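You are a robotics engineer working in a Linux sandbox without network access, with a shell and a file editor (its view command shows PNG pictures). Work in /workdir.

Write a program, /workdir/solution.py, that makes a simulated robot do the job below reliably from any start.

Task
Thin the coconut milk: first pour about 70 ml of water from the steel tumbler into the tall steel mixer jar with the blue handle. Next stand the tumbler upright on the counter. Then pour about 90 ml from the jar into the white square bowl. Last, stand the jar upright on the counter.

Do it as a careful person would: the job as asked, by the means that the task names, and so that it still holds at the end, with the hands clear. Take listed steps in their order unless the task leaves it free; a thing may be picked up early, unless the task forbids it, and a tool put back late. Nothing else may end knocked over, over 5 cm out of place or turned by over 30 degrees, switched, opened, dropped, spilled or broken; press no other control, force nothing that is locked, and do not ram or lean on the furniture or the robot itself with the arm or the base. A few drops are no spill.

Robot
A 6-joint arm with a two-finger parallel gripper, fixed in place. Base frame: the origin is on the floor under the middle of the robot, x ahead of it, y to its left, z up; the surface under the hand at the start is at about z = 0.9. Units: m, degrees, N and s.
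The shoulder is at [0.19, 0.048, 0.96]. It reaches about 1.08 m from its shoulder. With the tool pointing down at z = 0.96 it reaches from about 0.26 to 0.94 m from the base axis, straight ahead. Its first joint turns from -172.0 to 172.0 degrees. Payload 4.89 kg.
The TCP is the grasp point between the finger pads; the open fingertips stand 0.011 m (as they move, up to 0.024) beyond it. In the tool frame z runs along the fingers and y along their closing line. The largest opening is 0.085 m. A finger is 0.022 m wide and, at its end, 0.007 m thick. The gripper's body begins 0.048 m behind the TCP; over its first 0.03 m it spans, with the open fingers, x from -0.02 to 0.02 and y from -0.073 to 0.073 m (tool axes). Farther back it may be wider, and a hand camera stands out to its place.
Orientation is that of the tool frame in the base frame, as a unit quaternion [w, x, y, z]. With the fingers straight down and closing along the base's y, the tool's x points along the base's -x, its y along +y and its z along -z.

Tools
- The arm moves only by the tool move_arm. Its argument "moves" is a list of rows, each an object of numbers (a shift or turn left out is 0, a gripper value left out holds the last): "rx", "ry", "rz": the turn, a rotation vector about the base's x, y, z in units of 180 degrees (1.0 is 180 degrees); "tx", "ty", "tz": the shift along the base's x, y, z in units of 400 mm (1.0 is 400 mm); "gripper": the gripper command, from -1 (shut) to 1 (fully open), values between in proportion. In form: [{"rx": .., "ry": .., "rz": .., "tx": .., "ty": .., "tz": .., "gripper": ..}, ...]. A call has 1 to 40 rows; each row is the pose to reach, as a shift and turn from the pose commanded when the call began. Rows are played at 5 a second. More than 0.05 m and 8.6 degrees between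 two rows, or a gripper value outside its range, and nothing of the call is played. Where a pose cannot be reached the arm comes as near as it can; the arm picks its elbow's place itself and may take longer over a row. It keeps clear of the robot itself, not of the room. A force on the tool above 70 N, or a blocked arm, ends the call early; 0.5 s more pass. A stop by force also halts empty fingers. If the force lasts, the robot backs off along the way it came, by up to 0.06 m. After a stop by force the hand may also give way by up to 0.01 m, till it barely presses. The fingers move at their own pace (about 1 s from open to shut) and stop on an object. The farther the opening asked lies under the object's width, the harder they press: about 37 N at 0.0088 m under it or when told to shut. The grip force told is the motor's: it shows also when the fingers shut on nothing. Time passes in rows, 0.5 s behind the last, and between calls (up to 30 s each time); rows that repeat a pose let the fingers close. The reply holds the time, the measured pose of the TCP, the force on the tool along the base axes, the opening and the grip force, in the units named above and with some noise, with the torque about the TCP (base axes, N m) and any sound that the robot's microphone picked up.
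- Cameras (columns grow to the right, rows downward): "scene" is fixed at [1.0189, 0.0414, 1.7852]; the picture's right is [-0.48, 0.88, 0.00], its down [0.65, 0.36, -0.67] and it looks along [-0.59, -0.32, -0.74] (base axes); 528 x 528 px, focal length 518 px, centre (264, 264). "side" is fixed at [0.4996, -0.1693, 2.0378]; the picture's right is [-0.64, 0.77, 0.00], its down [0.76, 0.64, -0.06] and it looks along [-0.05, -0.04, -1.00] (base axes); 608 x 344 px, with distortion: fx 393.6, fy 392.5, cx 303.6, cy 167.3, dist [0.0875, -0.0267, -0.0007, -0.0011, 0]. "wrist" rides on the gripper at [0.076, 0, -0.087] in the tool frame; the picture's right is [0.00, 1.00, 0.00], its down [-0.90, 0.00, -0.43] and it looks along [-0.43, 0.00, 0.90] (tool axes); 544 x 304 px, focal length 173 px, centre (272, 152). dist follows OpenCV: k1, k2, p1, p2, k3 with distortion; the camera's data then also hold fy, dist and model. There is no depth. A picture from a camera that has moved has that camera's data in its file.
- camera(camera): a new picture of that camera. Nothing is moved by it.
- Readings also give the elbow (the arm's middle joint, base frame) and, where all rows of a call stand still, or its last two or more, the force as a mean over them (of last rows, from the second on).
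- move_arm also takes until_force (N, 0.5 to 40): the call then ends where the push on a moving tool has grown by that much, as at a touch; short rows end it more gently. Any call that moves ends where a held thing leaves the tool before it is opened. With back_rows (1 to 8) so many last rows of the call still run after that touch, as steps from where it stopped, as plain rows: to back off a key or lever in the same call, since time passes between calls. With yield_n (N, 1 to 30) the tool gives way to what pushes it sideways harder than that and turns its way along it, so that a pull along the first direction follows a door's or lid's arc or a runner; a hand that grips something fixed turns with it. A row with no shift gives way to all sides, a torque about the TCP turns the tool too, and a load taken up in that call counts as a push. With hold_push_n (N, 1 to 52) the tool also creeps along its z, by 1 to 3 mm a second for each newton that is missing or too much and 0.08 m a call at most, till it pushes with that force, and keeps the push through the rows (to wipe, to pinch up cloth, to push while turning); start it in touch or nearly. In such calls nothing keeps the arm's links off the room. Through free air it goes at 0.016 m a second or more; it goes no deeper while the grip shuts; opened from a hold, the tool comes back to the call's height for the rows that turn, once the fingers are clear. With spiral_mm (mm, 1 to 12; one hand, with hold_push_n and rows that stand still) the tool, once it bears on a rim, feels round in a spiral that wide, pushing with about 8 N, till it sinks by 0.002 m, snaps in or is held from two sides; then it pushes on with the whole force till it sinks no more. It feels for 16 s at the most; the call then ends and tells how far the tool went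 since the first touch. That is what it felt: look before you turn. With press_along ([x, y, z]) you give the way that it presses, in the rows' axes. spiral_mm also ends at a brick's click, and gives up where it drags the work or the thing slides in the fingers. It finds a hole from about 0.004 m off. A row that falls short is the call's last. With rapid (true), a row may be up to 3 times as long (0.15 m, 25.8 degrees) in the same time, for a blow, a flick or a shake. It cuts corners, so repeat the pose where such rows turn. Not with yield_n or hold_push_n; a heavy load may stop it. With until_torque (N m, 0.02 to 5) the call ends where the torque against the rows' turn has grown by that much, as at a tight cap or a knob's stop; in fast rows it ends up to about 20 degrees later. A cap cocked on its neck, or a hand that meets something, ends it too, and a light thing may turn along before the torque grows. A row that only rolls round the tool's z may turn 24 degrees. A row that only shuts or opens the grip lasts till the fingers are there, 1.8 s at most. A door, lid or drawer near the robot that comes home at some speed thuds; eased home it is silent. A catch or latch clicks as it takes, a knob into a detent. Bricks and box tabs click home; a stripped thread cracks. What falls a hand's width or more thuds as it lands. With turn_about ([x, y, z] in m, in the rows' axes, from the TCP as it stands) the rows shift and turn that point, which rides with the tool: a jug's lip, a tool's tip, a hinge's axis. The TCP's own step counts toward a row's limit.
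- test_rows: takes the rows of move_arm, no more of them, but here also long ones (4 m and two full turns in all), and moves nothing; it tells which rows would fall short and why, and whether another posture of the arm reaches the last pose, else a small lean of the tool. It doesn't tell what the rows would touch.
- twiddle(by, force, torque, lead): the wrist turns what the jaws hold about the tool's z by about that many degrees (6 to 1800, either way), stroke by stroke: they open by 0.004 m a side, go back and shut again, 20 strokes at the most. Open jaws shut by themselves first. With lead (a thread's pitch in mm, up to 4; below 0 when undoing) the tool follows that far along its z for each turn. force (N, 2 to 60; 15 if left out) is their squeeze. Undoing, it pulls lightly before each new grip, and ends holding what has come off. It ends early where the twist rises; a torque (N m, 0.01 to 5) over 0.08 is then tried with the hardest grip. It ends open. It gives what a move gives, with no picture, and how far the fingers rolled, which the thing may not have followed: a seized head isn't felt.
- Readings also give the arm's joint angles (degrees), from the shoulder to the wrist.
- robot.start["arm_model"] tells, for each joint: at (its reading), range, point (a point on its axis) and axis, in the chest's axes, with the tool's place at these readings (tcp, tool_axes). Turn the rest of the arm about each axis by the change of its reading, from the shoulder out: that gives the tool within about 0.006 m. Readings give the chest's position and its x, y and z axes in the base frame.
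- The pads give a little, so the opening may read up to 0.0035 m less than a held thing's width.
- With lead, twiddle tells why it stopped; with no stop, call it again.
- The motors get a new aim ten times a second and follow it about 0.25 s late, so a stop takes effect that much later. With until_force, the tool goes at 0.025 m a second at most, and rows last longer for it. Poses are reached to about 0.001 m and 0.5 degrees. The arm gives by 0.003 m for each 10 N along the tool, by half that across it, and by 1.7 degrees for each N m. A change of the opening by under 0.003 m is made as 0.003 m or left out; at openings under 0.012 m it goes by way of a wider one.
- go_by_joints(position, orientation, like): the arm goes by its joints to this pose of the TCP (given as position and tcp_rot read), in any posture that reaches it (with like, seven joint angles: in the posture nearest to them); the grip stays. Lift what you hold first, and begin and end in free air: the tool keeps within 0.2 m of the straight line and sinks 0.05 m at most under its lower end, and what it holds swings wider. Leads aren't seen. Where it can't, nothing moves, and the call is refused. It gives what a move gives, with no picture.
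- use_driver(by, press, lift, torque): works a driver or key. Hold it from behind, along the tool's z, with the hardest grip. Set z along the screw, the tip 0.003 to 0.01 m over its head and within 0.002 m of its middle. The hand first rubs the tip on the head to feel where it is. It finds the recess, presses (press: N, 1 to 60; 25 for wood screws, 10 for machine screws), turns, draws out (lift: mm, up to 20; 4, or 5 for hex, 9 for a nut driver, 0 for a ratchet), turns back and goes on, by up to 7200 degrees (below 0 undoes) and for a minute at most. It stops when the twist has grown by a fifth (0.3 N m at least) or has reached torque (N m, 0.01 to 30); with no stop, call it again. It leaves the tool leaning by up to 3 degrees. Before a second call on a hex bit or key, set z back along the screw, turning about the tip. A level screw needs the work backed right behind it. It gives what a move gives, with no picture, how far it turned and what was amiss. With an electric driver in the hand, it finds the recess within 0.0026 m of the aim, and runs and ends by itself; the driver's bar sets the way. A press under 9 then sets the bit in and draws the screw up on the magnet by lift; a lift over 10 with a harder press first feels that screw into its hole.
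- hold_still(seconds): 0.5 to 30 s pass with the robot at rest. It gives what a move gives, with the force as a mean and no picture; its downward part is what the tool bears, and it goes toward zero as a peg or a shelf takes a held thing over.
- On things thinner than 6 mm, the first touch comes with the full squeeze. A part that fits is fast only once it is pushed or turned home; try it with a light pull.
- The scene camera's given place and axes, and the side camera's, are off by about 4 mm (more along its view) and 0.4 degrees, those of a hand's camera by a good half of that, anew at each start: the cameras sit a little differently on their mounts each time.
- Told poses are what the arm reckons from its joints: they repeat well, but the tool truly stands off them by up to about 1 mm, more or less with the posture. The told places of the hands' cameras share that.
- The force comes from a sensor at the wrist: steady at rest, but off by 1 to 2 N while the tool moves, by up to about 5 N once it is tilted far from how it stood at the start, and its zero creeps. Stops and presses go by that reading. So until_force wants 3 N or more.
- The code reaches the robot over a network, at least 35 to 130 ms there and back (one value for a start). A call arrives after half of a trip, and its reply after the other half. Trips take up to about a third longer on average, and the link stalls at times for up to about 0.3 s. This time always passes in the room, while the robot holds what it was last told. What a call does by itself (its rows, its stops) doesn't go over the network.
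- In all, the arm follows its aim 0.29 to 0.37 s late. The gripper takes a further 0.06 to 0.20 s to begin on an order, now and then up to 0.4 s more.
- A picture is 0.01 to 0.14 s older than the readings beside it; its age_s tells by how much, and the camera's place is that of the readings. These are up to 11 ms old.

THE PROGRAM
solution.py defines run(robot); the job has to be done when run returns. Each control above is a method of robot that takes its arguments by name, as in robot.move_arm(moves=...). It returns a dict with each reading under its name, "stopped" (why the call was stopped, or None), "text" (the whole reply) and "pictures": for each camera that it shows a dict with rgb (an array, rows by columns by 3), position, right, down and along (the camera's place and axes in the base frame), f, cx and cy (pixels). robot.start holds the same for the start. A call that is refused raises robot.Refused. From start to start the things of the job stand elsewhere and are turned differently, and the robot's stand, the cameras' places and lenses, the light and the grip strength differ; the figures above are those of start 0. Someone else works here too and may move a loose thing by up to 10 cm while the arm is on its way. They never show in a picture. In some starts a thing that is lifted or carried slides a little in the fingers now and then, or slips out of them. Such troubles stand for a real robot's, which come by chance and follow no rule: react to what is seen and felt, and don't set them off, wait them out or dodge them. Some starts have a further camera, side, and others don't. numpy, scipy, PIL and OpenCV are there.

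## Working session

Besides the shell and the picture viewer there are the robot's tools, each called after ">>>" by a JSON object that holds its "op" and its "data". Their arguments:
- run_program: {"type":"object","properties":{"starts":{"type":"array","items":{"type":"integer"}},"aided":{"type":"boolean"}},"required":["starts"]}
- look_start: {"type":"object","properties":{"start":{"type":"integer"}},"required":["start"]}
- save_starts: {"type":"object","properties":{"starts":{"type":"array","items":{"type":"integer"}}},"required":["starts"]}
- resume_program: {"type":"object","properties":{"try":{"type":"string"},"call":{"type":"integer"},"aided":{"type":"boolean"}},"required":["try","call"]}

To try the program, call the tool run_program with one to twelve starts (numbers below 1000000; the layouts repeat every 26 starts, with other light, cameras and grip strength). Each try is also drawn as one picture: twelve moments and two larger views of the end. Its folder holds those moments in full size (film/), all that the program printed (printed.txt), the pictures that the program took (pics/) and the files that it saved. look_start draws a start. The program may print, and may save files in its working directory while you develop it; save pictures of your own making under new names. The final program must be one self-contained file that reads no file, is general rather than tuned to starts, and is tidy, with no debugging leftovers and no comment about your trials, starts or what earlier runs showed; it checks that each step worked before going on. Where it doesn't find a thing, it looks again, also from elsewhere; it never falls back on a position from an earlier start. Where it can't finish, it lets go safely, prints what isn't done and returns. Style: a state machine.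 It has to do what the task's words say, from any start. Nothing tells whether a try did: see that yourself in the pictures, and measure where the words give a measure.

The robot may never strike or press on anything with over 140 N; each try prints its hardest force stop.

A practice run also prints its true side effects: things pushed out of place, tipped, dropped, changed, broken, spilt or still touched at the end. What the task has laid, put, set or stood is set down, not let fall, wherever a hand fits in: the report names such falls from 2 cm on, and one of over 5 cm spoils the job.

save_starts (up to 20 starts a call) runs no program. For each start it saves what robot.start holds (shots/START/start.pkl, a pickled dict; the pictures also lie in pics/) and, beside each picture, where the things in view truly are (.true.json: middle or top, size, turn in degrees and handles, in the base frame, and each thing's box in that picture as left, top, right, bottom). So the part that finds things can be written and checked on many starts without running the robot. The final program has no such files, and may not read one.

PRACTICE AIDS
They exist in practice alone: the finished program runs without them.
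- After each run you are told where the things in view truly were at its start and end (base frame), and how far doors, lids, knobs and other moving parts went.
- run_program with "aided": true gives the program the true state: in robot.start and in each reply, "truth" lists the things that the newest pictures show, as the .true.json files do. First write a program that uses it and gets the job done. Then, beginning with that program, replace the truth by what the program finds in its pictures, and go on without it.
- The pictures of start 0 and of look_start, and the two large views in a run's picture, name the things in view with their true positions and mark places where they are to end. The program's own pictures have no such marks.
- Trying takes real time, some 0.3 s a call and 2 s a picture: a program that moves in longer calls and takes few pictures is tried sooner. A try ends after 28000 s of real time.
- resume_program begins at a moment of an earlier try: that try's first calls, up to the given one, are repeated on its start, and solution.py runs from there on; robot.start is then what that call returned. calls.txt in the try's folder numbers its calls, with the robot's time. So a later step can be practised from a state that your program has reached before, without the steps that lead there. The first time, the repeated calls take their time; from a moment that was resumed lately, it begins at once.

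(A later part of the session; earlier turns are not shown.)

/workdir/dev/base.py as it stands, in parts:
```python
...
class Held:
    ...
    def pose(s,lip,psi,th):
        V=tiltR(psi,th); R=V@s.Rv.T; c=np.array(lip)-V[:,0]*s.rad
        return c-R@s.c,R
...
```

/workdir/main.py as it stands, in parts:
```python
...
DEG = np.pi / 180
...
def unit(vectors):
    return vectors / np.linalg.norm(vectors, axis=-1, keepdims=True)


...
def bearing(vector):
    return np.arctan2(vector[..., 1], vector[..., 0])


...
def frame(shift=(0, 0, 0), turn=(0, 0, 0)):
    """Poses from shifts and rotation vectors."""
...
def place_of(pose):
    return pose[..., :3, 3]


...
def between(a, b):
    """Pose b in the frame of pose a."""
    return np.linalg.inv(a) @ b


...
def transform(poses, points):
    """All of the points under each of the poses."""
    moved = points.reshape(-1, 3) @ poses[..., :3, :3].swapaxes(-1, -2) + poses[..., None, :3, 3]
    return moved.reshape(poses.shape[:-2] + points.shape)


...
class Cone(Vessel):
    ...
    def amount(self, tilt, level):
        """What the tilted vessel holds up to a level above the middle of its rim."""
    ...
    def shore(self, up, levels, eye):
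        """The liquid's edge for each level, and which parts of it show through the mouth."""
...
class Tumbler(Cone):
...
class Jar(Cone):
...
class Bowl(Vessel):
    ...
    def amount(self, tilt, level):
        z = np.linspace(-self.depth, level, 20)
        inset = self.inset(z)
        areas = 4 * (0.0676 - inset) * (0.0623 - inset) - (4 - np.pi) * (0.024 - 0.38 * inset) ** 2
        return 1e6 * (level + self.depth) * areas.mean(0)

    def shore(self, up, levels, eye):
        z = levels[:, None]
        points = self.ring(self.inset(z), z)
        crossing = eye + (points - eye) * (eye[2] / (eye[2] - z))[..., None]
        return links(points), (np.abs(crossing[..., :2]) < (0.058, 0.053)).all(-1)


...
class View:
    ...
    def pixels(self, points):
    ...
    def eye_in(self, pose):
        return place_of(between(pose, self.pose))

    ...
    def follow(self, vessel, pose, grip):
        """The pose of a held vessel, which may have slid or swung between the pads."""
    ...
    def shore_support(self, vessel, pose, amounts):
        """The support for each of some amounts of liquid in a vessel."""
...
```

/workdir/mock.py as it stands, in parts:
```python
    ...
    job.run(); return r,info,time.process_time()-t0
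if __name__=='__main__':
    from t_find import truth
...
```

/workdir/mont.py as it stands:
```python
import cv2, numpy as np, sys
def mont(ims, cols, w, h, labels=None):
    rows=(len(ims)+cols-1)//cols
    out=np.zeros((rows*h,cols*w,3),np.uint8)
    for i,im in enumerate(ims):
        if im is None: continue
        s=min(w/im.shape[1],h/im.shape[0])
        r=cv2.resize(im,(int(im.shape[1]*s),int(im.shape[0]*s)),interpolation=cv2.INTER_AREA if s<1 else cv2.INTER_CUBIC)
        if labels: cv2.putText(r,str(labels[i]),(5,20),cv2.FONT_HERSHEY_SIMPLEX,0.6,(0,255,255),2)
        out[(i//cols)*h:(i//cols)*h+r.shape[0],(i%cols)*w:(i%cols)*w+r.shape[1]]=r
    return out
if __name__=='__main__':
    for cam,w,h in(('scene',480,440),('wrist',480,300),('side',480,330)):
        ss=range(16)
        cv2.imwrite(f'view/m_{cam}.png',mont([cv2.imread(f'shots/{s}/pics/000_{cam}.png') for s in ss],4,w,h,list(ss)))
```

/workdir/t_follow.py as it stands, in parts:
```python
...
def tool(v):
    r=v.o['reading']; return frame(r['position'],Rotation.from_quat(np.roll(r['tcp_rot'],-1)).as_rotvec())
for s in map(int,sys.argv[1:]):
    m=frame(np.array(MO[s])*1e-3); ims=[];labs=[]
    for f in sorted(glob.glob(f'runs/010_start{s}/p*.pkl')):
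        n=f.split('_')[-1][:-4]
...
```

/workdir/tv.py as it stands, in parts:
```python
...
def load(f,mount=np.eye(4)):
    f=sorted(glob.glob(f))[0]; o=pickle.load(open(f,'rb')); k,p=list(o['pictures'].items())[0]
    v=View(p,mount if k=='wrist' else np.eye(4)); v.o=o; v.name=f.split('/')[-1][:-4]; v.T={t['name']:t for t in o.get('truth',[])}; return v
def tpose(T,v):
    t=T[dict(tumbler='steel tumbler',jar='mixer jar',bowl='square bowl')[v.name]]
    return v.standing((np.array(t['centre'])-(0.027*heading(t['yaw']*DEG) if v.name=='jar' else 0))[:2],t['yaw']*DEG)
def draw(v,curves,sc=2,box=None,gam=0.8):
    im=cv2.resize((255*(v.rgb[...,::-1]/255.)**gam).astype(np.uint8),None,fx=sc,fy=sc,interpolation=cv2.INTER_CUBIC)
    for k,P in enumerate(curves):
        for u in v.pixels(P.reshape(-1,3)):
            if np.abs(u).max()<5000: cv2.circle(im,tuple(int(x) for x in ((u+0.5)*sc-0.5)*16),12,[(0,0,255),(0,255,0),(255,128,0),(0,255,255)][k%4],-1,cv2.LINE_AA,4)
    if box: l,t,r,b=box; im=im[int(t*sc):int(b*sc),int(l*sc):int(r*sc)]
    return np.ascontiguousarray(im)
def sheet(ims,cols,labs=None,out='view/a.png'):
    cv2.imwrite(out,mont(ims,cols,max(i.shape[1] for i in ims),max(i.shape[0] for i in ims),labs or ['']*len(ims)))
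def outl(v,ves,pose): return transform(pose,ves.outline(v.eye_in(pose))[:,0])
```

```bash
cd /workdir; cat runs/012_start11/log.txt | cut -c1-190
```

```text
   0.0 survey         done cpu 3.1 
   5.5 inspect        #1 sight jar moved 3.8 sup 0.84 [ 0.4622 -0.2311  1.115 ] mount [ 0.0257 -1.4225  6.0166] [0. 0. 0.]
   9.4 inspect        #2 sight tumbler moved 6.9 sup 1.02 [ 0.5743 -0.5797  1.005 ] mount [ 0.0932 -0.816   3.8773] [0. 0. 0.]
   9.4 inspect        done cpu 0.7 
   9.4 plan           done cpu 0.1 az -10 yaw -8
  22.7 reach          #3 sight tumbler moved 3.5 sup 0.85 [ 0.5774 -0.5782  1.005 ] mount [-0.8326  2.0943  4.2547] [0. 0. 0.]
  25.1 reach          #4 sight tumbler moved 0.2 sup 0.74 [ 0.5775 -0.5779  1.005 ] mount [-0.7311  1.784   3.8298] [0. 0. 0.]
  27.4 reach          #5 sight tumbler moved 0.9 sup 0.54 [ 0.5784 -0.5782  1.005 ] mount [-0.6594  1.5648  3.5297] [0. 0. 0.]
  27.4 reach          done cpu 1.2 
  30.2 grasp          done cpu 0.0 
  38.5 grasp          WEIGH tumbler grasp 255.9 g
  50.7 grasp          WEIGH tumbler grasp 242.6 g
  58.0 lift           #12 follow sup 0.73 d [ 0.3 -0.1 -1.2] [-0.25 -0.2   0.  ] tilt 0.32 gap 0.0672 24.0 F [1.7, 0.5, -4.2]
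  58.0 lift           done cpu 0.3 
  63.0 carry          #13 follow sup 0.78 d [-0.1 -0.   0.3] [ 0.08 -0.26  0.  ] tilt 0.27 gap 0.0672 23.7 F [1.5, -0.2, -3.2]
  63.0 carry          done cpu 0.3 
  67.6 aim            done cpu 1.0 
  67.6 measure        #17 follow sup 0.78 d [ 0.  -0.  -0.5] [ 0.53 -0.24  0.  ] tilt 31.77 gap 0.0672 23.1 F [1.2, -0.1, -3.1]
  67.6 measure        #17 shore tumbler 157.0 ml sup 0.89
  74.3 measure        #18 follow sup 0.81 d [-0.1  0.7  0.3] [-0.39  0.23  0.  ] tilt 45.42 gap 0.0672 23.8 F [0.4, -0.1, -2.4]
  74.3 measure        #18 shore tumbler 145.6 ml sup 0.60
  74.3 measure        #19 shore tumbler 145.6 ml sup 0.61
  74.3 measure        #20 shore tumbler 145.6 ml sup 0.60
  74.3 measure        #21 shore tumbler 145.6 ml sup 0.58
  74.3 measure        #22 shore tumbler 145.6 ml sup 0.60
  74.3 measure        done cpu 1.4 content 145.6 poured 0.0
  74.3 tip            schedule content 145.6 missing 70.0 from 45.2 peak 69.68 end 56.0 brim 57.1
  83.6 tip            done cpu 0.1 content 75.6 poured 70.0
  87.2 check_amount   #23 follow sup 0.78 d [ 0.7 -0.6  0.2] [-0.1  -0.14 -0.  ] tilt 55.86 gap 0.0672 23.6 F [0.6, -0.1, -1.8]
  87.2 check_amount   #23 shore tumbler 64.1 ml sup 0.55
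  87.2 check_amount   #24 shore tumbler 64.1 ml sup 0.56
  87.2 check_amount   #25 shore tumbler 64.1 ml sup 0.55
  87.2 check_amount   #26 shore tumbler 64.1 ml sup 0.54
  87.2 check_amount   #27 shore tumbler 64.1 ml sup 0.55
  87.2 check_amount   done cpu 0.8 content 64.1 poured 81.5
  99.6 bring_back     done cpu 0.0 
  99.6 set_down       #28 follow sup 0.74 d [-0.7  0.4 -0.4] [ 0.15 -0.12 -0.  ] tilt 0.19 gap 0.0672 23.0 F [0.7, 0.9, -2.3]
 105.8 set_down       done cpu 0.3 landed dz -1.3 F [1.5, 0.7, 0.1]
 114.0 set_down       WEIGH tumbler set_down 168.2 g
 126.3 set_down       WEIGH tumbler set_down 181.4 g
 135.9 release        done cpu 0.0 
 135.9 check_standing #35 sight tumbler moved 3.5 sup 0.83 [ 0.5749 -0.5778  1.005 ] mount [-0.6817  1.6341  3.6265] [0. 0. 0.]
 135.9 check_standing done cpu 0.4 
 135.9 close_pour     done cpu 0.0 
 140.8 inspect        #36 sight bowl moved 3.3 sup 0.83 [ 0.7402 -0.0834  0.96  ] mount [-0.6114  1.8173  3.2483] [0. 0. 0.]
 140.8 inspect        done cpu 0.5 
 140.8 plan           done cpu 0.2 az 53 yaw 46
 148.8 reach          #37 sight jar moved 1.1 sup 0.71 [ 0.462  -0.2299  1.115 ] mount [0.0846 1.5162 3.4344] [0. 0. 0.]
 151.1 reach          #38 sight jar moved 0.5 sup 0.56 [ 0.4625 -0.2297  1.115 ] mount [0.1274 1.6106 3.2845] [0. 0. 0.]
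 151.1 reach          done cpu 0.9 
 153.9 grasp          done cpu 0.0 
 162.2 grasp          WEIGH jar grasp 1321.1 g
 175.7 grasp          WEIGH jar grasp 1323.1 g
 183.3 lift           #45 follow sup 0.50 d [ 0.1 -2.6 -2.2] [0.58 1.52 0.37] tilt 1.63 gap 0.0036 20.4 F [0.6, -0.2, -12.6]
 183.3 lift           done cpu 0.5 
 186.5 carry          #46 follow sup 0.47 d [-0.3 -0.3 -0.1] [-0.1  -0.11 -0.  ] tilt 0.15 gap 0.0036 20.7 F [0.5, -0.4, -12.2]
 186.5 carry          done cpu 0.5 
 186.5 aim            done cpu 1.5 
 186.5 measure        #50 follow sup 0.46 d [-0.1 -0.2 -0.3] [ 0.2  -0.2  -0.41] tilt 0.33 gap 0.0036 20.7 F [0.5, -0.4, -12.2]
 186.5 measure        #50 shore jar 577.5 ml sup 0.64
 199.0 measure        #51 follow sup 0.55 d [ 0.8 -1.2  2. ] [ 2.79 -1.86  0.33] tilt 51.99 gap 0.0036 20.3 F [0.6, 1.2, -12.4]
 199.0 measure        #51 shore jar 517.0 ml sup 0.70
 199.0 measure        #52 shore jar 517.5 ml sup 0.69
 199.0 measure        #53 shore jar 517.5 ml sup 0.69
 199.0 measure        #54 shore jar 517.5 ml sup 0.69
 199.0 measure        #55 shore jar 517.0 ml sup 0.68
 199.0 measure        done cpu 2.1 content 517.5 poured 0.0
 199.0 tip            schedule content 517.5 missing 90.0 from 53.8 peak 66.07 end 57.3 brim 61.5
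 208.9 tip            done cpu 0.2 content 427.5 poured 90.0
 212.5 check_amount   #56 follow sup 0.58 d [-0.4  0.1 -0. ] [-0.07  0.06 -0.  ] tilt 57.37 gap 0.0036 20.7 F [0.6, 1.0, -11.3]
 212.5 check_amount   #56 shore jar 410.5 ml sup 0.68
 212.5 check_amount   #57 shore jar 410.5 ml sup 0.68
 212.5 check_amount   #58 shore jar 411.0 ml sup 0.68
 212.5 check_amount   #59 shore jar 411.0 ml sup 0.68
 212.5 check_amount   #60 shore jar 411.0 ml sup 0.68
 212.5 check_amount   done cpu 1.0 content 411.0 poured 106.5
 223.2 bring_back     done cpu 0.1 
 223.2 set_down       #61 follow sup 0.46 d [-0.7  1.3 -1.6] [ 0.45  0.86 -0.3 ] tilt 0.97 gap 0.0036 21.3 F [1.1, 0.5, -10.9]
 227.4 set_down       done cpu 0.4 landed dz -1.1 F [0.6, 0.4, -7.9]
 235.7 set_down       WEIGH jar set_down 1181.4 g
 248.6 set_down       WEIGH jar set_down 1197.8 g
 256.0 release        done cpu 0.0 
 256.0 check_standing #68 sight jar moved 2.5 sup 0.78 [ 0.46   -0.2297  1.115 ] mount [0.1009 1.544  3.3753] [0. 0. 0.]
 256.0 check_standing done cpu 0.5 
 260.9 check_bowl     #69 sight bowl moved 0.2 sup 0.45 [ 0.7401 -0.0834  0.96  ] mount [-0.0635  1.7469  3.2172] [0. 0. 0.]
 260.9 check_bowl     #69 shore bowl 111.0 ml sup 0.71
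 260.9 check_bowl     done cpu 0.5 
 260.9 close_pour     done cpu 0.0 
```

View /workdir/runs/012_start11/film.png

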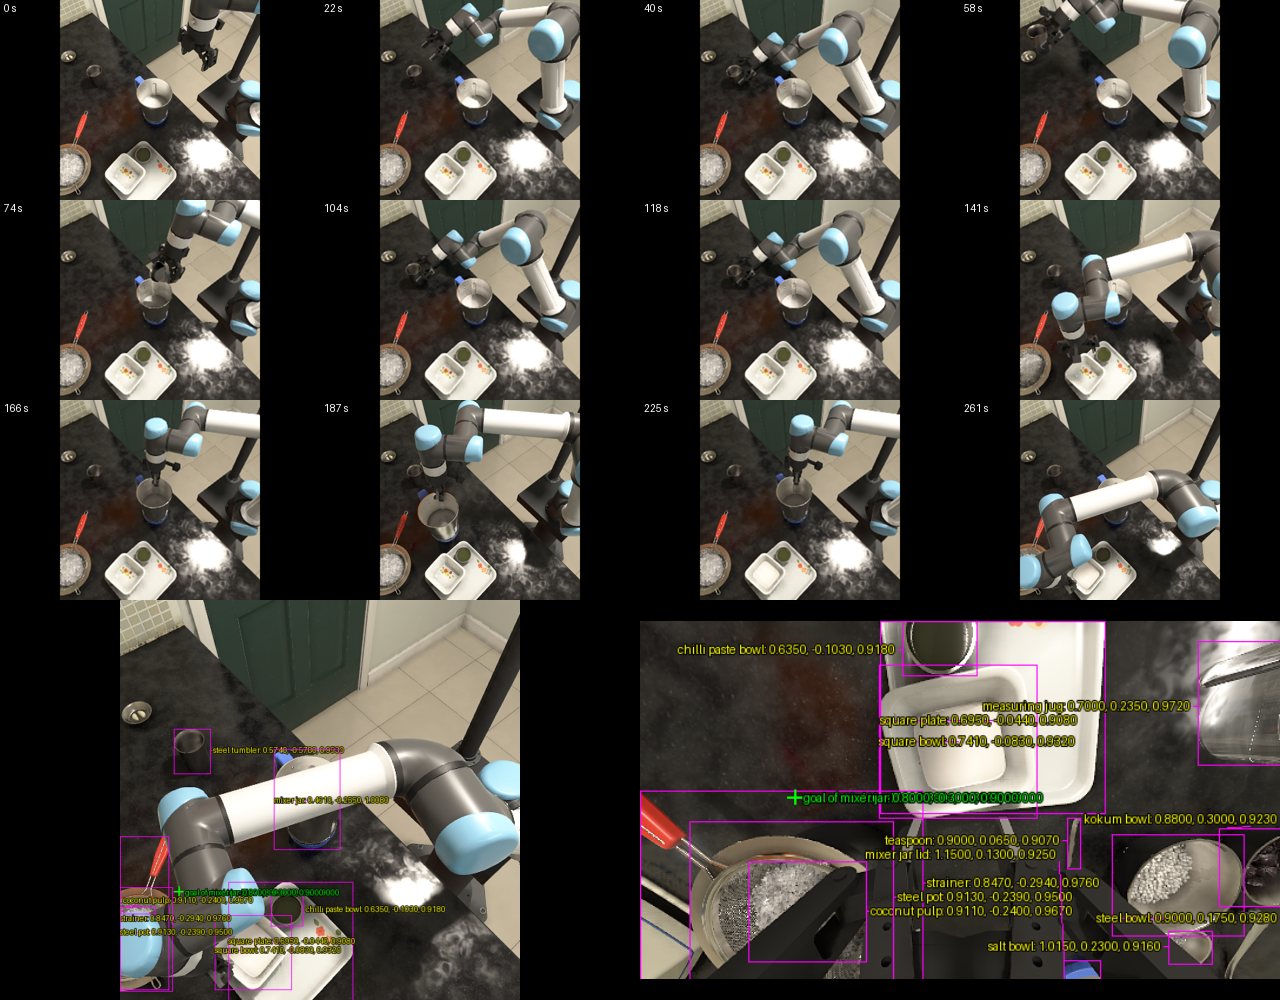

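```bash
cd /workdir; cat >> tv.py <<'EOF'
def lp(run,n):
    f=glob.glob(f'runs/{run}/p{n:03d}_*.pkl')[0]; o=pickle.load(open(f,'rb')); return load(f,o['mount'])
def held(v):
    p=v.o['pour']; ves=dict(tumbler=Tumbler,jar=Jar)[p['source']](); sup,pose=v.follow(ves,v.o['tool']@np.linalg.inv(p['grip']),p['grip']); return ves,pose,sup
def shoreline(v,ves,pose,ml):
    up=pose[2,:3]; lv=np.linspace(-ves.depth-0.01,0,300); h=np.interp(ml,ves.amount(np.arccos(min(up[2],1)),lv),lv)
    L,ok=ves.shore(up,np.array([h]),v.eye_in(pose)); return transform(pose,L[ok][::2,0])
EOF
cat > t1.py <<'EOF'
from tv import *
ims=[];labs=[]
for n in (9,12,17,18,23,28,32,42,45,50,51,56,61,65):
    v=lp('012_start11',n); ves,pose,sup=held(v); am=np.arange(50 if ves.name=='tumbler' else 200,ves.fills[1],0.5); r=v.shore_support(ves,pose,am); ml=am[r.argmax()]
    print(n,v.name,'tilt %.1f ml %.1f sup %.2f'%(np.arccos(pose[2,2])/DEG,ml,r.max()))
    if n in(17,18,23,50,51,56): ims.append(draw(v,[outl(v,ves,pose)[::2],shoreline(v,ves,pose,ml)],3,(130,0,414,230) if n<40 else (130,20,414,250))); labs.append(f'{n} {ml}')
sheet(ims,2,labs)
EOF
python3 t1.py
```

```text
9 p009_grasp_wrist tilt 0.4 ml 142.0 sup 0.47
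12 p012_lift_wrist tilt 0.3 ml 158.0 sup 0.50
17 p017_measure_wrist tilt 31.8 ml 157.0 sup 0.89
18 p018_measure_wrist tilt 45.4 ml 145.5 sup 0.60
23 p023_check_amount_wrist tilt 55.9 ml 64.0 sup 0.55
28 p028_set_down_wrist tilt 0.2 ml 75.5 sup 0.47
32 p032_set_down_wrist tilt 0.3 ml 75.0 sup 0.58
42 p042_grasp_wrist tilt 0.3 ml 577.0 sup 0.43
45 p045_lift_wrist tilt 1.6 ml 569.0 sup 0.43
50 p050_measure_wrist tilt 0.3 ml 577.5 sup 0.64
51 p051_measure_wrist tilt 52.0 ml 517.0 sup 0.70
56 p056_check_amount_wrist tilt 57.4 ml 410.5 sup 0.68
61 p061_set_down_wrist tilt 1.0 ml 458.0 sup 0.65
65 p065_set_down_wrist tilt 0.1 ml 467.0 sup 0.48
```

View /workdir/view/a.png

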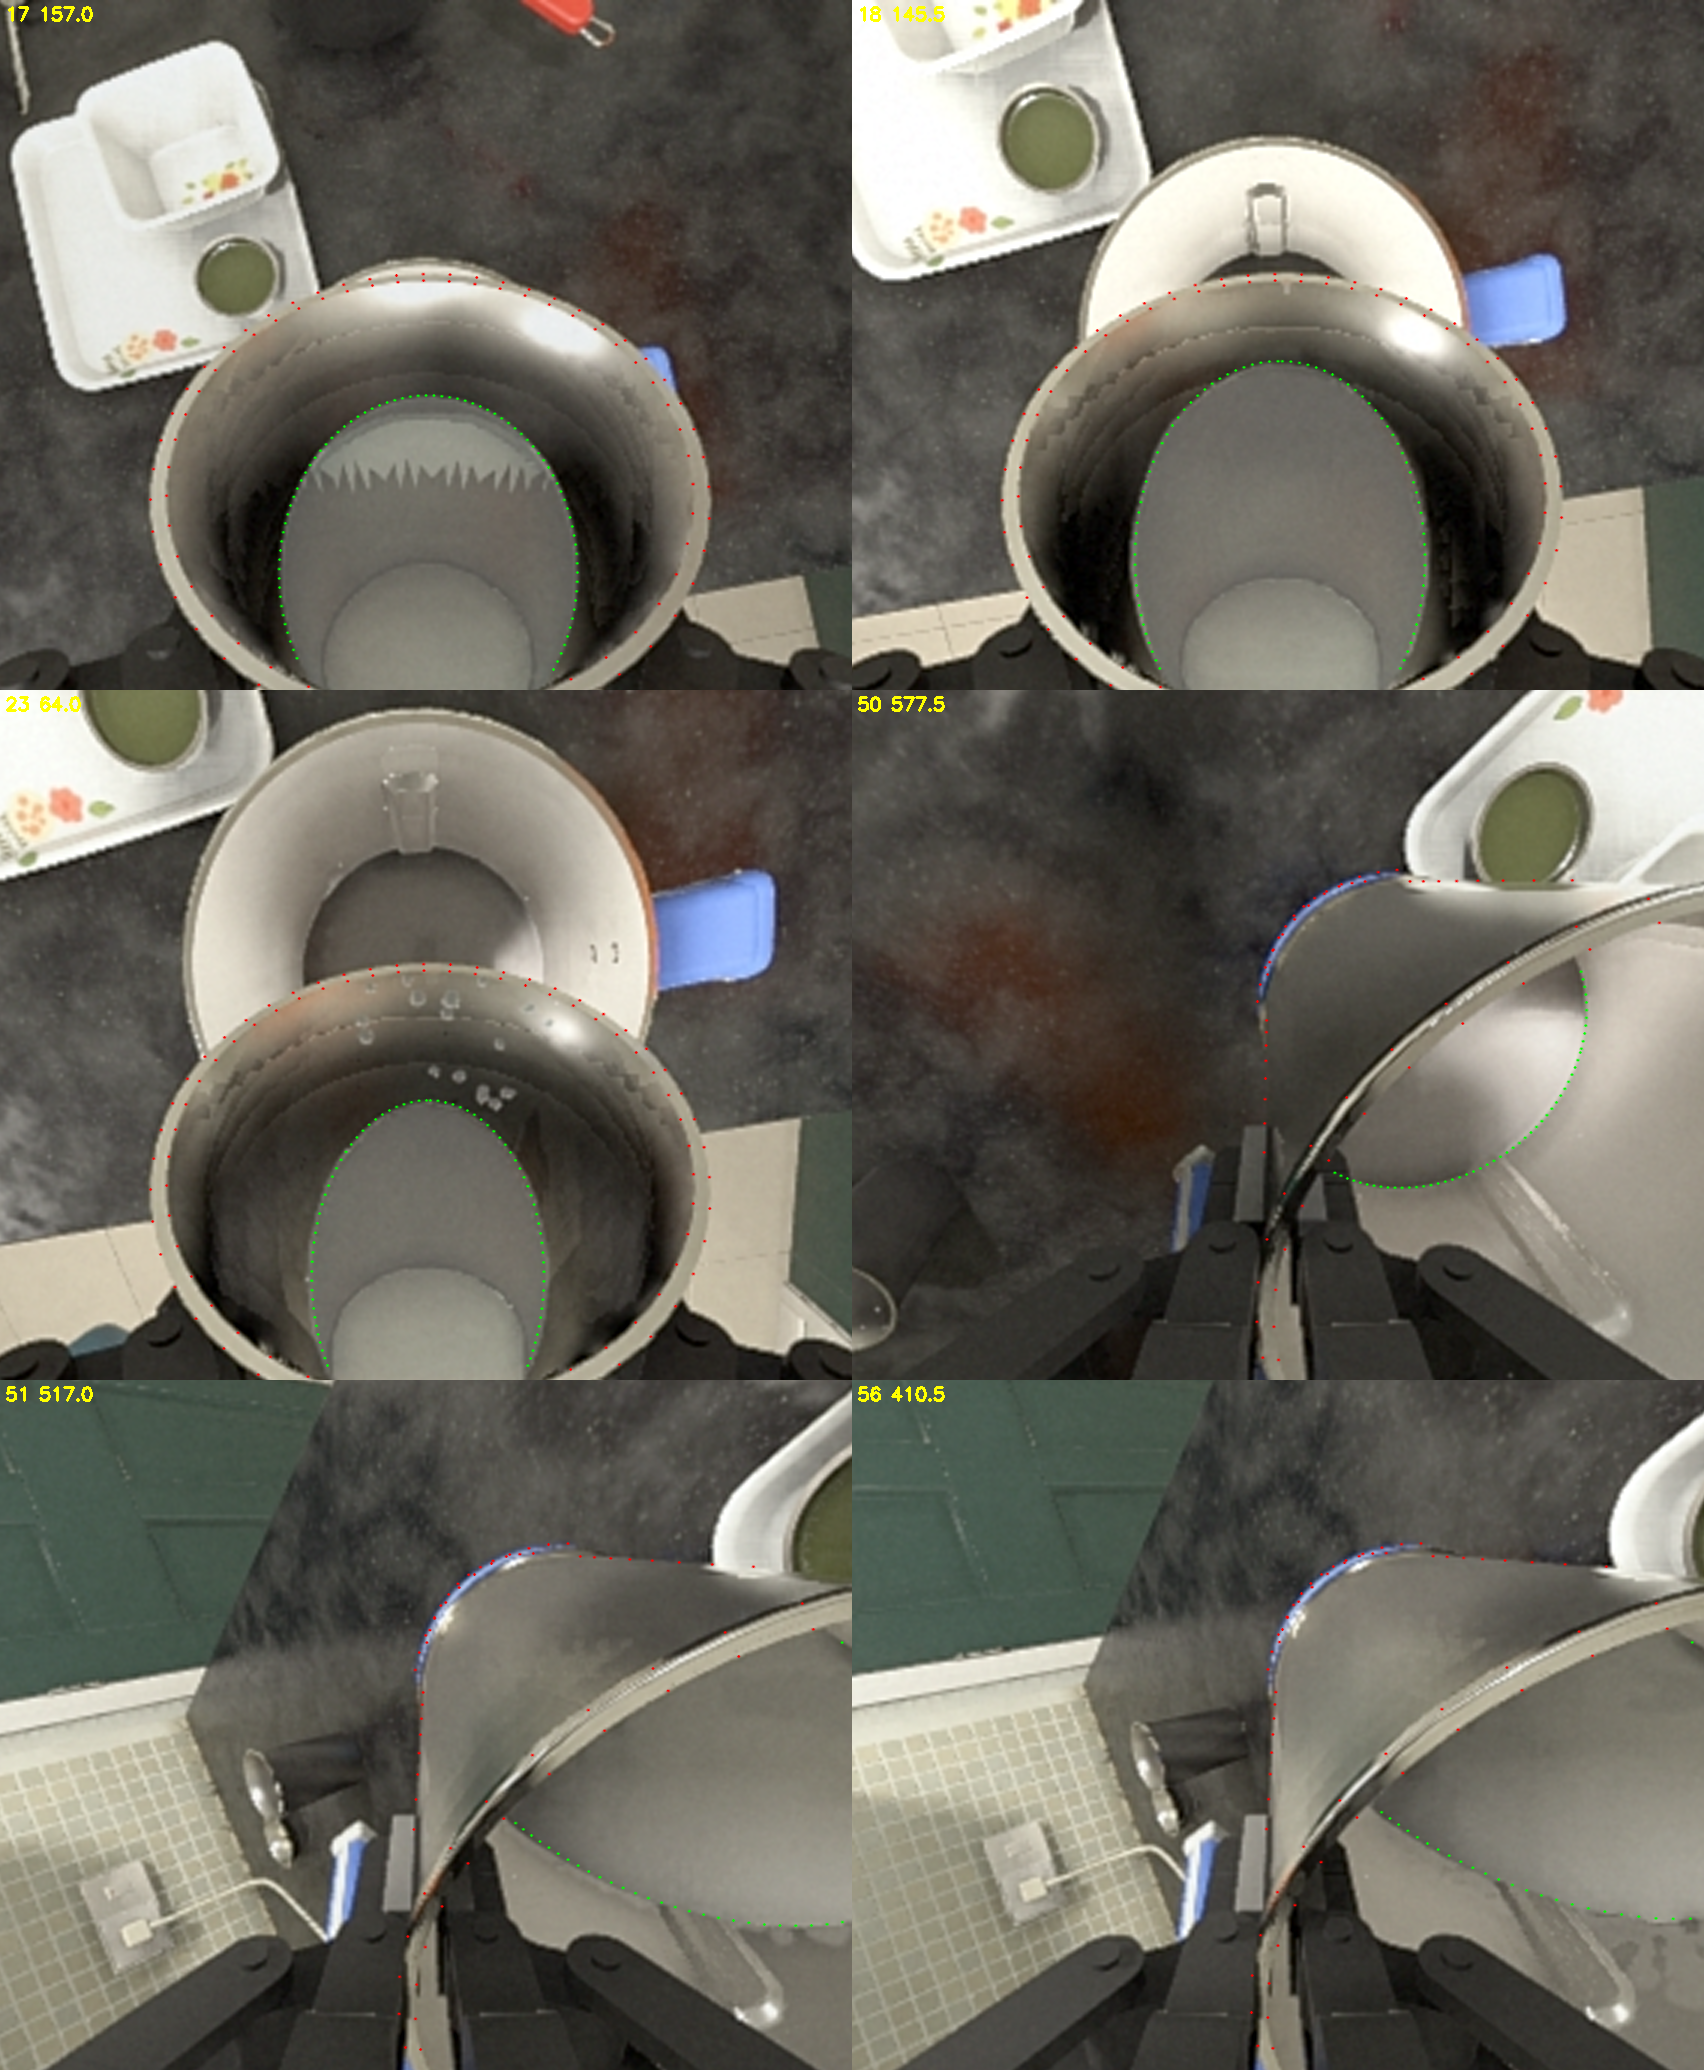

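```bash
cd /workdir; cat > col.py <<'EOF'
"""collect shoreline edge rays in the vessel frame"""
from tv import *
from scipy.ndimage import map_coordinates,gaussian_filter1d
MO={0:(4.2,-1.9,-3.1),11:(0.1,1.6,3.3),5:(-1.6,-0.4,5.9),9:(3,-2.8,2.8)}
def tool(v):
    r=v.o['reading']; return frame(r['position'],Rotation.from_quat(np.roll(r['tcp_rot'],-1)).as_rotvec())
def edge_pts(v,L,w=2.5):
    a,b=v.pixels(L[:,0]),v.pixels(L[:,1]); t=unit(b-a); n=np.stack([t[:,1],-t[:,0]],-1); s=np.arange(-w-1,w+1.01,0.1)
    P=a[:,None]+s[None,:,None]*n[:,None]; g=map_coordinates(v.rgb.mean(2),[P[...,1],P[...,0]],order=3,mode='nearest')
    d=np.abs(gaussian_filter1d(g,4,axis=1,order=1))[:,10:-10]*10; k=d.argmax(1); m=d.max(1); ok=(k>0)&(k<d.shape[1]-1)&(m>2.5)&((a>2)&(a<(541,301))).all(1)
    return (a+s[10:-10][k,None]*n)[ok],(m*np.linalg.norm(b-a,axis=1)/(m+5))[ok]
def rec(v,ves,pose,tag):
    am=np.arange(50,280,.5) if ves.name=='tumbler' else np.arange(350,680,.5); r=v.shore_support(ves,pose,am); ml=am[r.argmax()]
    up=pose[2,:3]; lv=np.linspace(-ves.depth-0.01,0,300); h=np.interp(ml,ves.amount(np.arccos(min(up[2],1)),lv),lv)
    L,ok=ves.shore(up,np.array([h]),v.eye_in(pose)); uv,w=edge_pts(v,transform(pose,L[ok]))
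    cam=between(pose,v.pose); rays=np.c_[(uv-v.centre)/v.focal,np.ones(len(uv))]@cam[:3,:3].T
    return dict(tag=tag,ves=ves.name,eye=place_of(cam),rays=rays,w=w,up=up,h=h,ml=ml,sup=r.max())
if __name__=='__main__':
  out=[]
  for s in (0,11,5):
    m=frame(np.array(MO[s])*1e-3)
    for f in sorted(glob.glob(f'runs/010_start{s}/p*.pkl')):
        n=f.split('_')[-1][:-4]
        if n in('jar0','jar1','jar2','bowl','pre','jpre') or n[0]=='s' and n!='shut': continue
        v=load(f,m)
        if n in('shut','jshut'):
            ves=Tumbler() if n=='shut' else Jar(); p=tpose(v.T,ves); T=tool(v)
            yaw=bearing(T[:3,2]) if n=='shut' else bearing(place_of(p)-place_of(T))
            grip=between(frame(place_of(p),yaw*Z),T)
        sup,p=v.follow(ves,tool(v)@np.linalg.inv(grip),grip); grip=between(p,tool(v))
        out.append(rec(v,ves,p,f'{s}:{n}'))
  for n in (12,17,18,23,28,32,42,45,50,51,56,61,65):
    v=lp('012_start11',n); ves,pose,sup=held(v); out.append(rec(v,ves,pose,f'r12:{n}'))
  pickle.dump(out,open('dev/shores.pkl','wb'))
EOF
python3 col.py; cat > fitp.py <<'EOF'
import pickle,numpy as np,sys
from scipy.optimize import least_squares
np.set_printoptions(precision=4,suppress=True,linewidth=200)
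import matplotlib
EOF
cat > fitp.py <<'EOF'
import pickle,numpy as np,sys
from scipy.optimize import least_squares
np.set_printoptions(precision=4,suppress=True,linewidth=200)
name=sys.argv[1]
R=[r for r in pickle.load(open('dev/shores.pkl','rb')) if r['ves']==name and r['sup']>0.33 and len(r['w'])>30]
if name=='tumbler': zk=np.array([-0.101,-0.08,-0.06,-0.04,-0.025,-0.012,0]); r0=0.0355+0.06*zk
else: zk=np.array([-0.164,-0.13,-0.1,-0.07,-0.04,-0.02,0]); r0=0.0701+0.09*zk
def vol(rk,up,h):
    z=zk[0]*(np.arange(300)+.5)/300; r=np.interp(z,zk,rk); s=max(np.hypot(*up[:2]),0.01); d=np.clip((h-up[2]*z)/s/r,-1,1)
    return (r*r*(np.arccos(-d)+d*np.sqrt(1-d*d))).mean()*-zk[0]*1e6
def upv(r,s):
    u=r['up']+s[0]*np.cross([0,1,0],r['up'])+s[1]*np.array([0,1,0]); return u/np.linalg.norm(u)
def res(x):
    rk=x[:7]; out=[20*np.diff(np.diff(rk)/np.diff(zk))*0.3]
    for i,r in enumerate(R):
        h=x[7+3*i]; sl=x[8+3*i:10+3*i]; up=upv(r,sl)
        t=(h-r['eye']@up)/(r['rays']@up); P=r['eye']+t[:,None]*r['rays']
        out.append((np.hypot(P[:,0],P[:,1])-np.interp(P[:,2],zk,rk))/t*173*np.sqrt(r['w']))
        out.append(sl*57.3*(3 if r['tag'].startswith('r12') or r['tag'].endswith('b') else 0.7))
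    return np.concatenate(out)
x0=np.r_[r0,np.array([[r['h'],0,0] for r in R]).ravel()]
print(np.abs(res(x0)).mean())
o=least_squares(res,x0,loss='soft_l1',f_scale=0.3,x_scale=1e-3,max_nfev=40); x=o.x
print(np.abs(o.fun).mean(),'\nz',zk,'\nr',x[:7],'\nd',x[:7]-r0)
for i,r in enumerate(R): print(r['tag'].ljust(12),'tilt %.1f old %.0f new %.0f slosh'%(np.degrees(np.arccos(r['up'][2])),r['ml'],vol(x[:7],upv(r,x[8+3*i:10+3*i]),x[7+3*i])),(x[8+3*i:10+3*i]*57.3).round(1))
EOF
python3 fitp.py tumbler > /tmp/a.txt & python3 fitp.py jar > /tmp/b.txt; wait; paste /tmp/a.txt /tmp/b.txt | expand -t 70
```

```text
0.713839162225922                                                     0.8225336619805853
0.39122160681561946                                                   0.48064516694181414 
z [-0.101 -0.08  -0.06  -0.04  -0.025 -0.012  0.   ]                  z [-0.164 -0.13  -0.1   -0.07  -0.04  -0.02   0.   ] 
r [0.0306 0.031  0.0319 0.0325 0.0326 0.0329 0.0343]                  r [0.057  0.06   0.0623 0.064  0.0666 0.0682 0.0701] 
d [ 0.0011  0.0003 -0.     -0.0006 -0.0014 -0.0019 -0.0012]           d [ 0.0016  0.0016  0.0012  0.0002  0.0001 -0.0001 -0.    ]
0:shut       tilt 0.3 old 192 new 203 slosh [ 3.4 -0.8]               0:jshut      tilt 0.4 old 596 new 602 slosh [-0.3  0.8]
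0:t0         tilt 0.1 old 194 new 200 slosh [ 1. -1.]                 0:jup        tilt 1.5 old 598 new 606 slosh [-0.8 -0.1]
0:t20a       tilt 20.0 old 191 new 199 slosh [-0.3 -0.8]              0:j20a       tilt 20.9 old 593 new 594 slosh [-1.3  0.1]
0:t35a       tilt 34.7 old 185 new 201 slosh [4.5 0.3]                0:j35a       tilt 34.5 old 512 new 505 slosh [-1.9  1.4]
0:t45a       tilt 44.7 old 186 new 201 slosh [2.8 0.3]                0:j45a       tilt 44.3 old 528 new 572 slosh [ 0.8 -1.1]
0:t52a       tilt 51.4 old 188 new 200 slosh [1.1 0.2]                0:j50a       tilt 49.5 old 540 new 553 slosh [-0.5  0.6]
0:t58a       tilt 56.6 old 162 new 176 slosh [0.6 0.3]                0:j53a       tilt 52.7 old 528 new 554 slosh [0.1 0.6]
0:t58b       tilt 56.0 old 154 new 158 slosh [-1.2  0.1]              0:j56a       tilt 55.3 old 535 new 553 slosh [-0.3  0.5]
0:t64a       tilt 61.3 old 138 new 145 slosh [-0.2  0.6]              0:j58a       tilt 57.5 old 528 new 558 slosh [0.3 0.6]
0:t64b       tilt 61.3 old 109 new 123 slosh [ 0.6 -0.4]              0:j58b       tilt 58.0 old 526 new 556 slosh [0.4 0.2]
0:back62     tilt 59.5 old 71 new 86 slosh [ 1.4 -0.5]                0:j60a       tilt 59.8 old 530 new 554 slosh [0.  0.5]
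0:back45     tilt 42.7 old 86 new 94 slosh [ 1.7 -0.3]                0:j62a       tilt 61.7 old 542 new 554 slosh [-0.4  0.6]
0:back20     tilt 17.4 old 87 new 90 slosh [ 0.3 -0.4]                0:j62b       tilt 61.6 old 492 new 525 slosh [0.4 0. ]
0:down       tilt 0.3 old 84 new 83 slosh [-3.8 -0.7]                 0:jback57    tilt 56.9 old 492 new 523 slosh [0.3 0.3]
11:shut      tilt 0.5 old 142 new 155 slosh [4.3 0.6]                 0:jback45    tilt 44.6 old 592 new 548 slosh [-3.8  0.4]
11:t0        tilt 0.4 old 158 new 160 slosh [-1.2 -0.6]               0:jback20    tilt 21.3 old 536 new 545 slosh [0.3 0.9]
11:t20a      tilt 19.7 old 157 new 162 slosh [-0.4  0.2]              0:jback0     tilt 3.1 old 570 new 568 slosh [-1.3  0.6]
11:t35a      tilt 34.8 old 156 new 164 slosh [-0.5  0.1]              11:jshut     tilt 0.2 old 588 new 590 slosh [-0.9  0.8]
11:t45a      tilt 44.8 old 146 new 162 slosh [1.9 0.7]                11:jup       tilt 1.9 old 582 new 590 slosh [-0.2  0.4]
11:t52a      tilt 51.8 old 149 new 160 slosh [ 0.5 -0.2]              11:j20a      tilt 21.1 old 575 new 582 slosh [-0.5  0.6]
11:t58a      tilt 57.5 old 141 new 158 slosh [1.2 1. ]                11:j35a      tilt 35.5 old 554 new 584 slosh [0.1 2.1]
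11:t58b      tilt 57.4 old 135 new 149 slosh [ 0.9 -0.1]              11:j45a      tilt 44.5 old 549 new 579 slosh [0.5 0.1]
11:t64a      tilt 63.3 old 118 new 131 slosh [ 0.5 -0.1]              11:j50a      tilt 49.5 old 527 new 561 slosh [0.5 0.3]
11:t64b      tilt 63.3 old 91 new 102 slosh [0.1 0.1]                 11:j53a      tilt 52.4 old 523 new 556 slosh [0.5 0. ]
11:t70a      tilt 69.5 old 81 new 89 slosh [ 0.2 -0.1]                11:j56a      tilt 55.6 old 535 new 551 slosh [-0.5  0.5]
11:t70b      tilt 69.5 old 56 new 66 slosh [-0.   0.1]                11:j58a      tilt 57.6 old 538 new 551 slosh [-0.4  0.2]
11:back62    tilt 61.7 old 61 new 68 slosh [0.9 0.1]                  11:j60a      tilt 59.6 old 530 new 548 slosh [-0.2  0.4]
11:back45    tilt 44.8 old 68 new 73 slosh [0.5 0.2]                  11:j62a      tilt 61.4 old 525 new 545 slosh [-0.1  0.3]
11:back20    tilt 19.5 old 70 new 71 slosh [-0.7  0.3]                11:j62b      tilt 61.5 old 486 new 516 slosh [0.3 0. ]
11:back0     tilt 0.3 old 69 new 68 slosh [-1.3 -0.9]                 11:j64a      tilt 63.2 old 488 new 497 slosh [-0.6  0.2]
11:down      tilt 0.4 old 67 new 67 slosh [-1.  -0.4]                 11:j64b      tilt 63.5 old 452 new 475 slosh [0.1 0.2]
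5:shut       tilt 0.6 old 179 new 186 slosh [ 1.9 -0.2]               11:jback59   tilt 58.9 old 488 new 476 slosh [-1.4 -0.1]
5:t0         tilt 0.2 old 178 new 182 slosh [0.  0.8]                 11:jback45   tilt 44.8 old 494 new 496 slosh [-0.9  0.3]
5:t20a       tilt 19.8 old 177 new 183 slosh [-0.6  0. ]              11:jback20   tilt 21.4 old 490 new 504 slosh [0.6 0.4]
5:t35a       tilt 34.6 old 170 new 182 slosh [2.1 0. ]                11:jback0    tilt 2.3 old 503 new 506 slosh [-0.4  0.1]
5:t45a       tilt 45.1 old 168 new 182 slosh [ 1.3 -0.1]              5:jshut      tilt 0.4 old 608 new 608 slosh [-1.2  0.3]
5:t52a       tilt 51.7 old 166 new 183 slosh [1.8 0.1]                5:jup        tilt 1.3 old 606 new 608 slosh [-1.3  0.2]
5:t58a       tilt 57.7 old 148 new 167 slosh [ 1.4 -1.3]              5:j20a       tilt 20.8 old 628 new 600 slosh [-3.7 -0.2]
5:t58b       tilt 57.5 old 124 new 142 slosh [1.1 0.2]                5:j35a       tilt 36.0 old 570 new 603 slosh [ 0.7 -0.8]
5:t64a       tilt 63.7 old 110 new 123 slosh [0.4 1.1]                5:j45a       tilt 44.6 old 590 new 590 slosh [-1.2 -0.2]
5:t64b       tilt 63.5 old 94 new 107 slosh [0.6 0.2]                 5:j50a       tilt 49.8 old 552 new 568 slosh [-0.4  0.4]
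5:t70a       tilt 69.7 old 74 new 88 slosh [ 0.7 -0.2]                5:j53a       tilt 52.6 old 536 new 569 slosh [0.2 0.6]
5:t70b       tilt 69.6 old 58 new 68 slosh [ 0.1 -0.1]                5:j56a       tilt 55.7 old 524 new 571 slosh [0.8 0.2]
5:back62     tilt 61.4 old 58 new 70 slosh [1.5 0. ]                  5:j58a       tilt 57.6 old 546 new 563 slosh [-0.3  0.4]
5:back45     tilt 44.7 old 70 new 75 slosh [ 0.5 -0.4]                5:j60a       tilt 59.7 old 524 new 569 slosh [0.7 0.5]
5:back20     tilt 19.5 old 72 new 69 slosh [-2.8  0. ]                5:j62a       tilt 61.6 old 554 new 562 slosh [-0.6  0.3]
5:back0      tilt 0.6 old 71 new 70 slosh [-1.2 -0.9]                 5:j62b       tilt 61.7 old 508 new 534 slosh [0.1 0.4]
5:down       tilt 0.5 old 70 new 69 slosh [-1.3 -0.5]                 5:j64a       tilt 63.7 old 482 new 522 slosh [0.5 0.9]
r12:12       tilt 0.3 old 158 new 162 slosh [ 0.  -0.4]               5:j64b       tilt 63.8 old 432 new 462 slosh [0.2 0.3]
r12:17       tilt 31.8 old 157 new 164 slosh [-0.5  0.5]              5:jback59    tilt 58.8 old 469 new 468 slosh [-1.2  0.2]
r12:18       tilt 45.4 old 146 new 162 slosh [1.8 0. ]                5:jback45    tilt 45.0 old 476 new 485 slosh [-0.5 -0.2]
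r12:23       tilt 55.9 old 64 new 75 slosh [ 1.6 -0. ]                5:jback20    tilt 21.0 old 483 new 486 slosh [-0.3  0. ]
r12:28       tilt 0.2 old 76 new 75 slosh [-2.1 -0.1]                 5:jback0     tilt 2.4 old 480 new 494 slosh [0.9 0.9]
r12:32       tilt 0.3 old 75 new 76 slosh [-0.9 -0.8]                 r12:42       tilt 0.3 old 577 new 581 slosh [-0.   0.7]
                                                                      r12:45       tilt 1.6 old 569 new 583 slosh [0.3 0.1]
                                                                      r12:50       tilt 0.3 old 578 new 582 slosh [-0.5  0.8]
                                                                      r12:51       tilt 52.0 old 517 new 548 slosh [0.4 0.1]
                                                                      r12:56       tilt 57.4 old 410 new 436 slosh [0.3 0.2]
                                                                      r12:61       tilt 1.0 old 458 new 467 slosh [ 0.2 -0. ]
                                                                      r12:65       tilt 0.1 old 467 new 469 slosh [-0.2  0.3]
```

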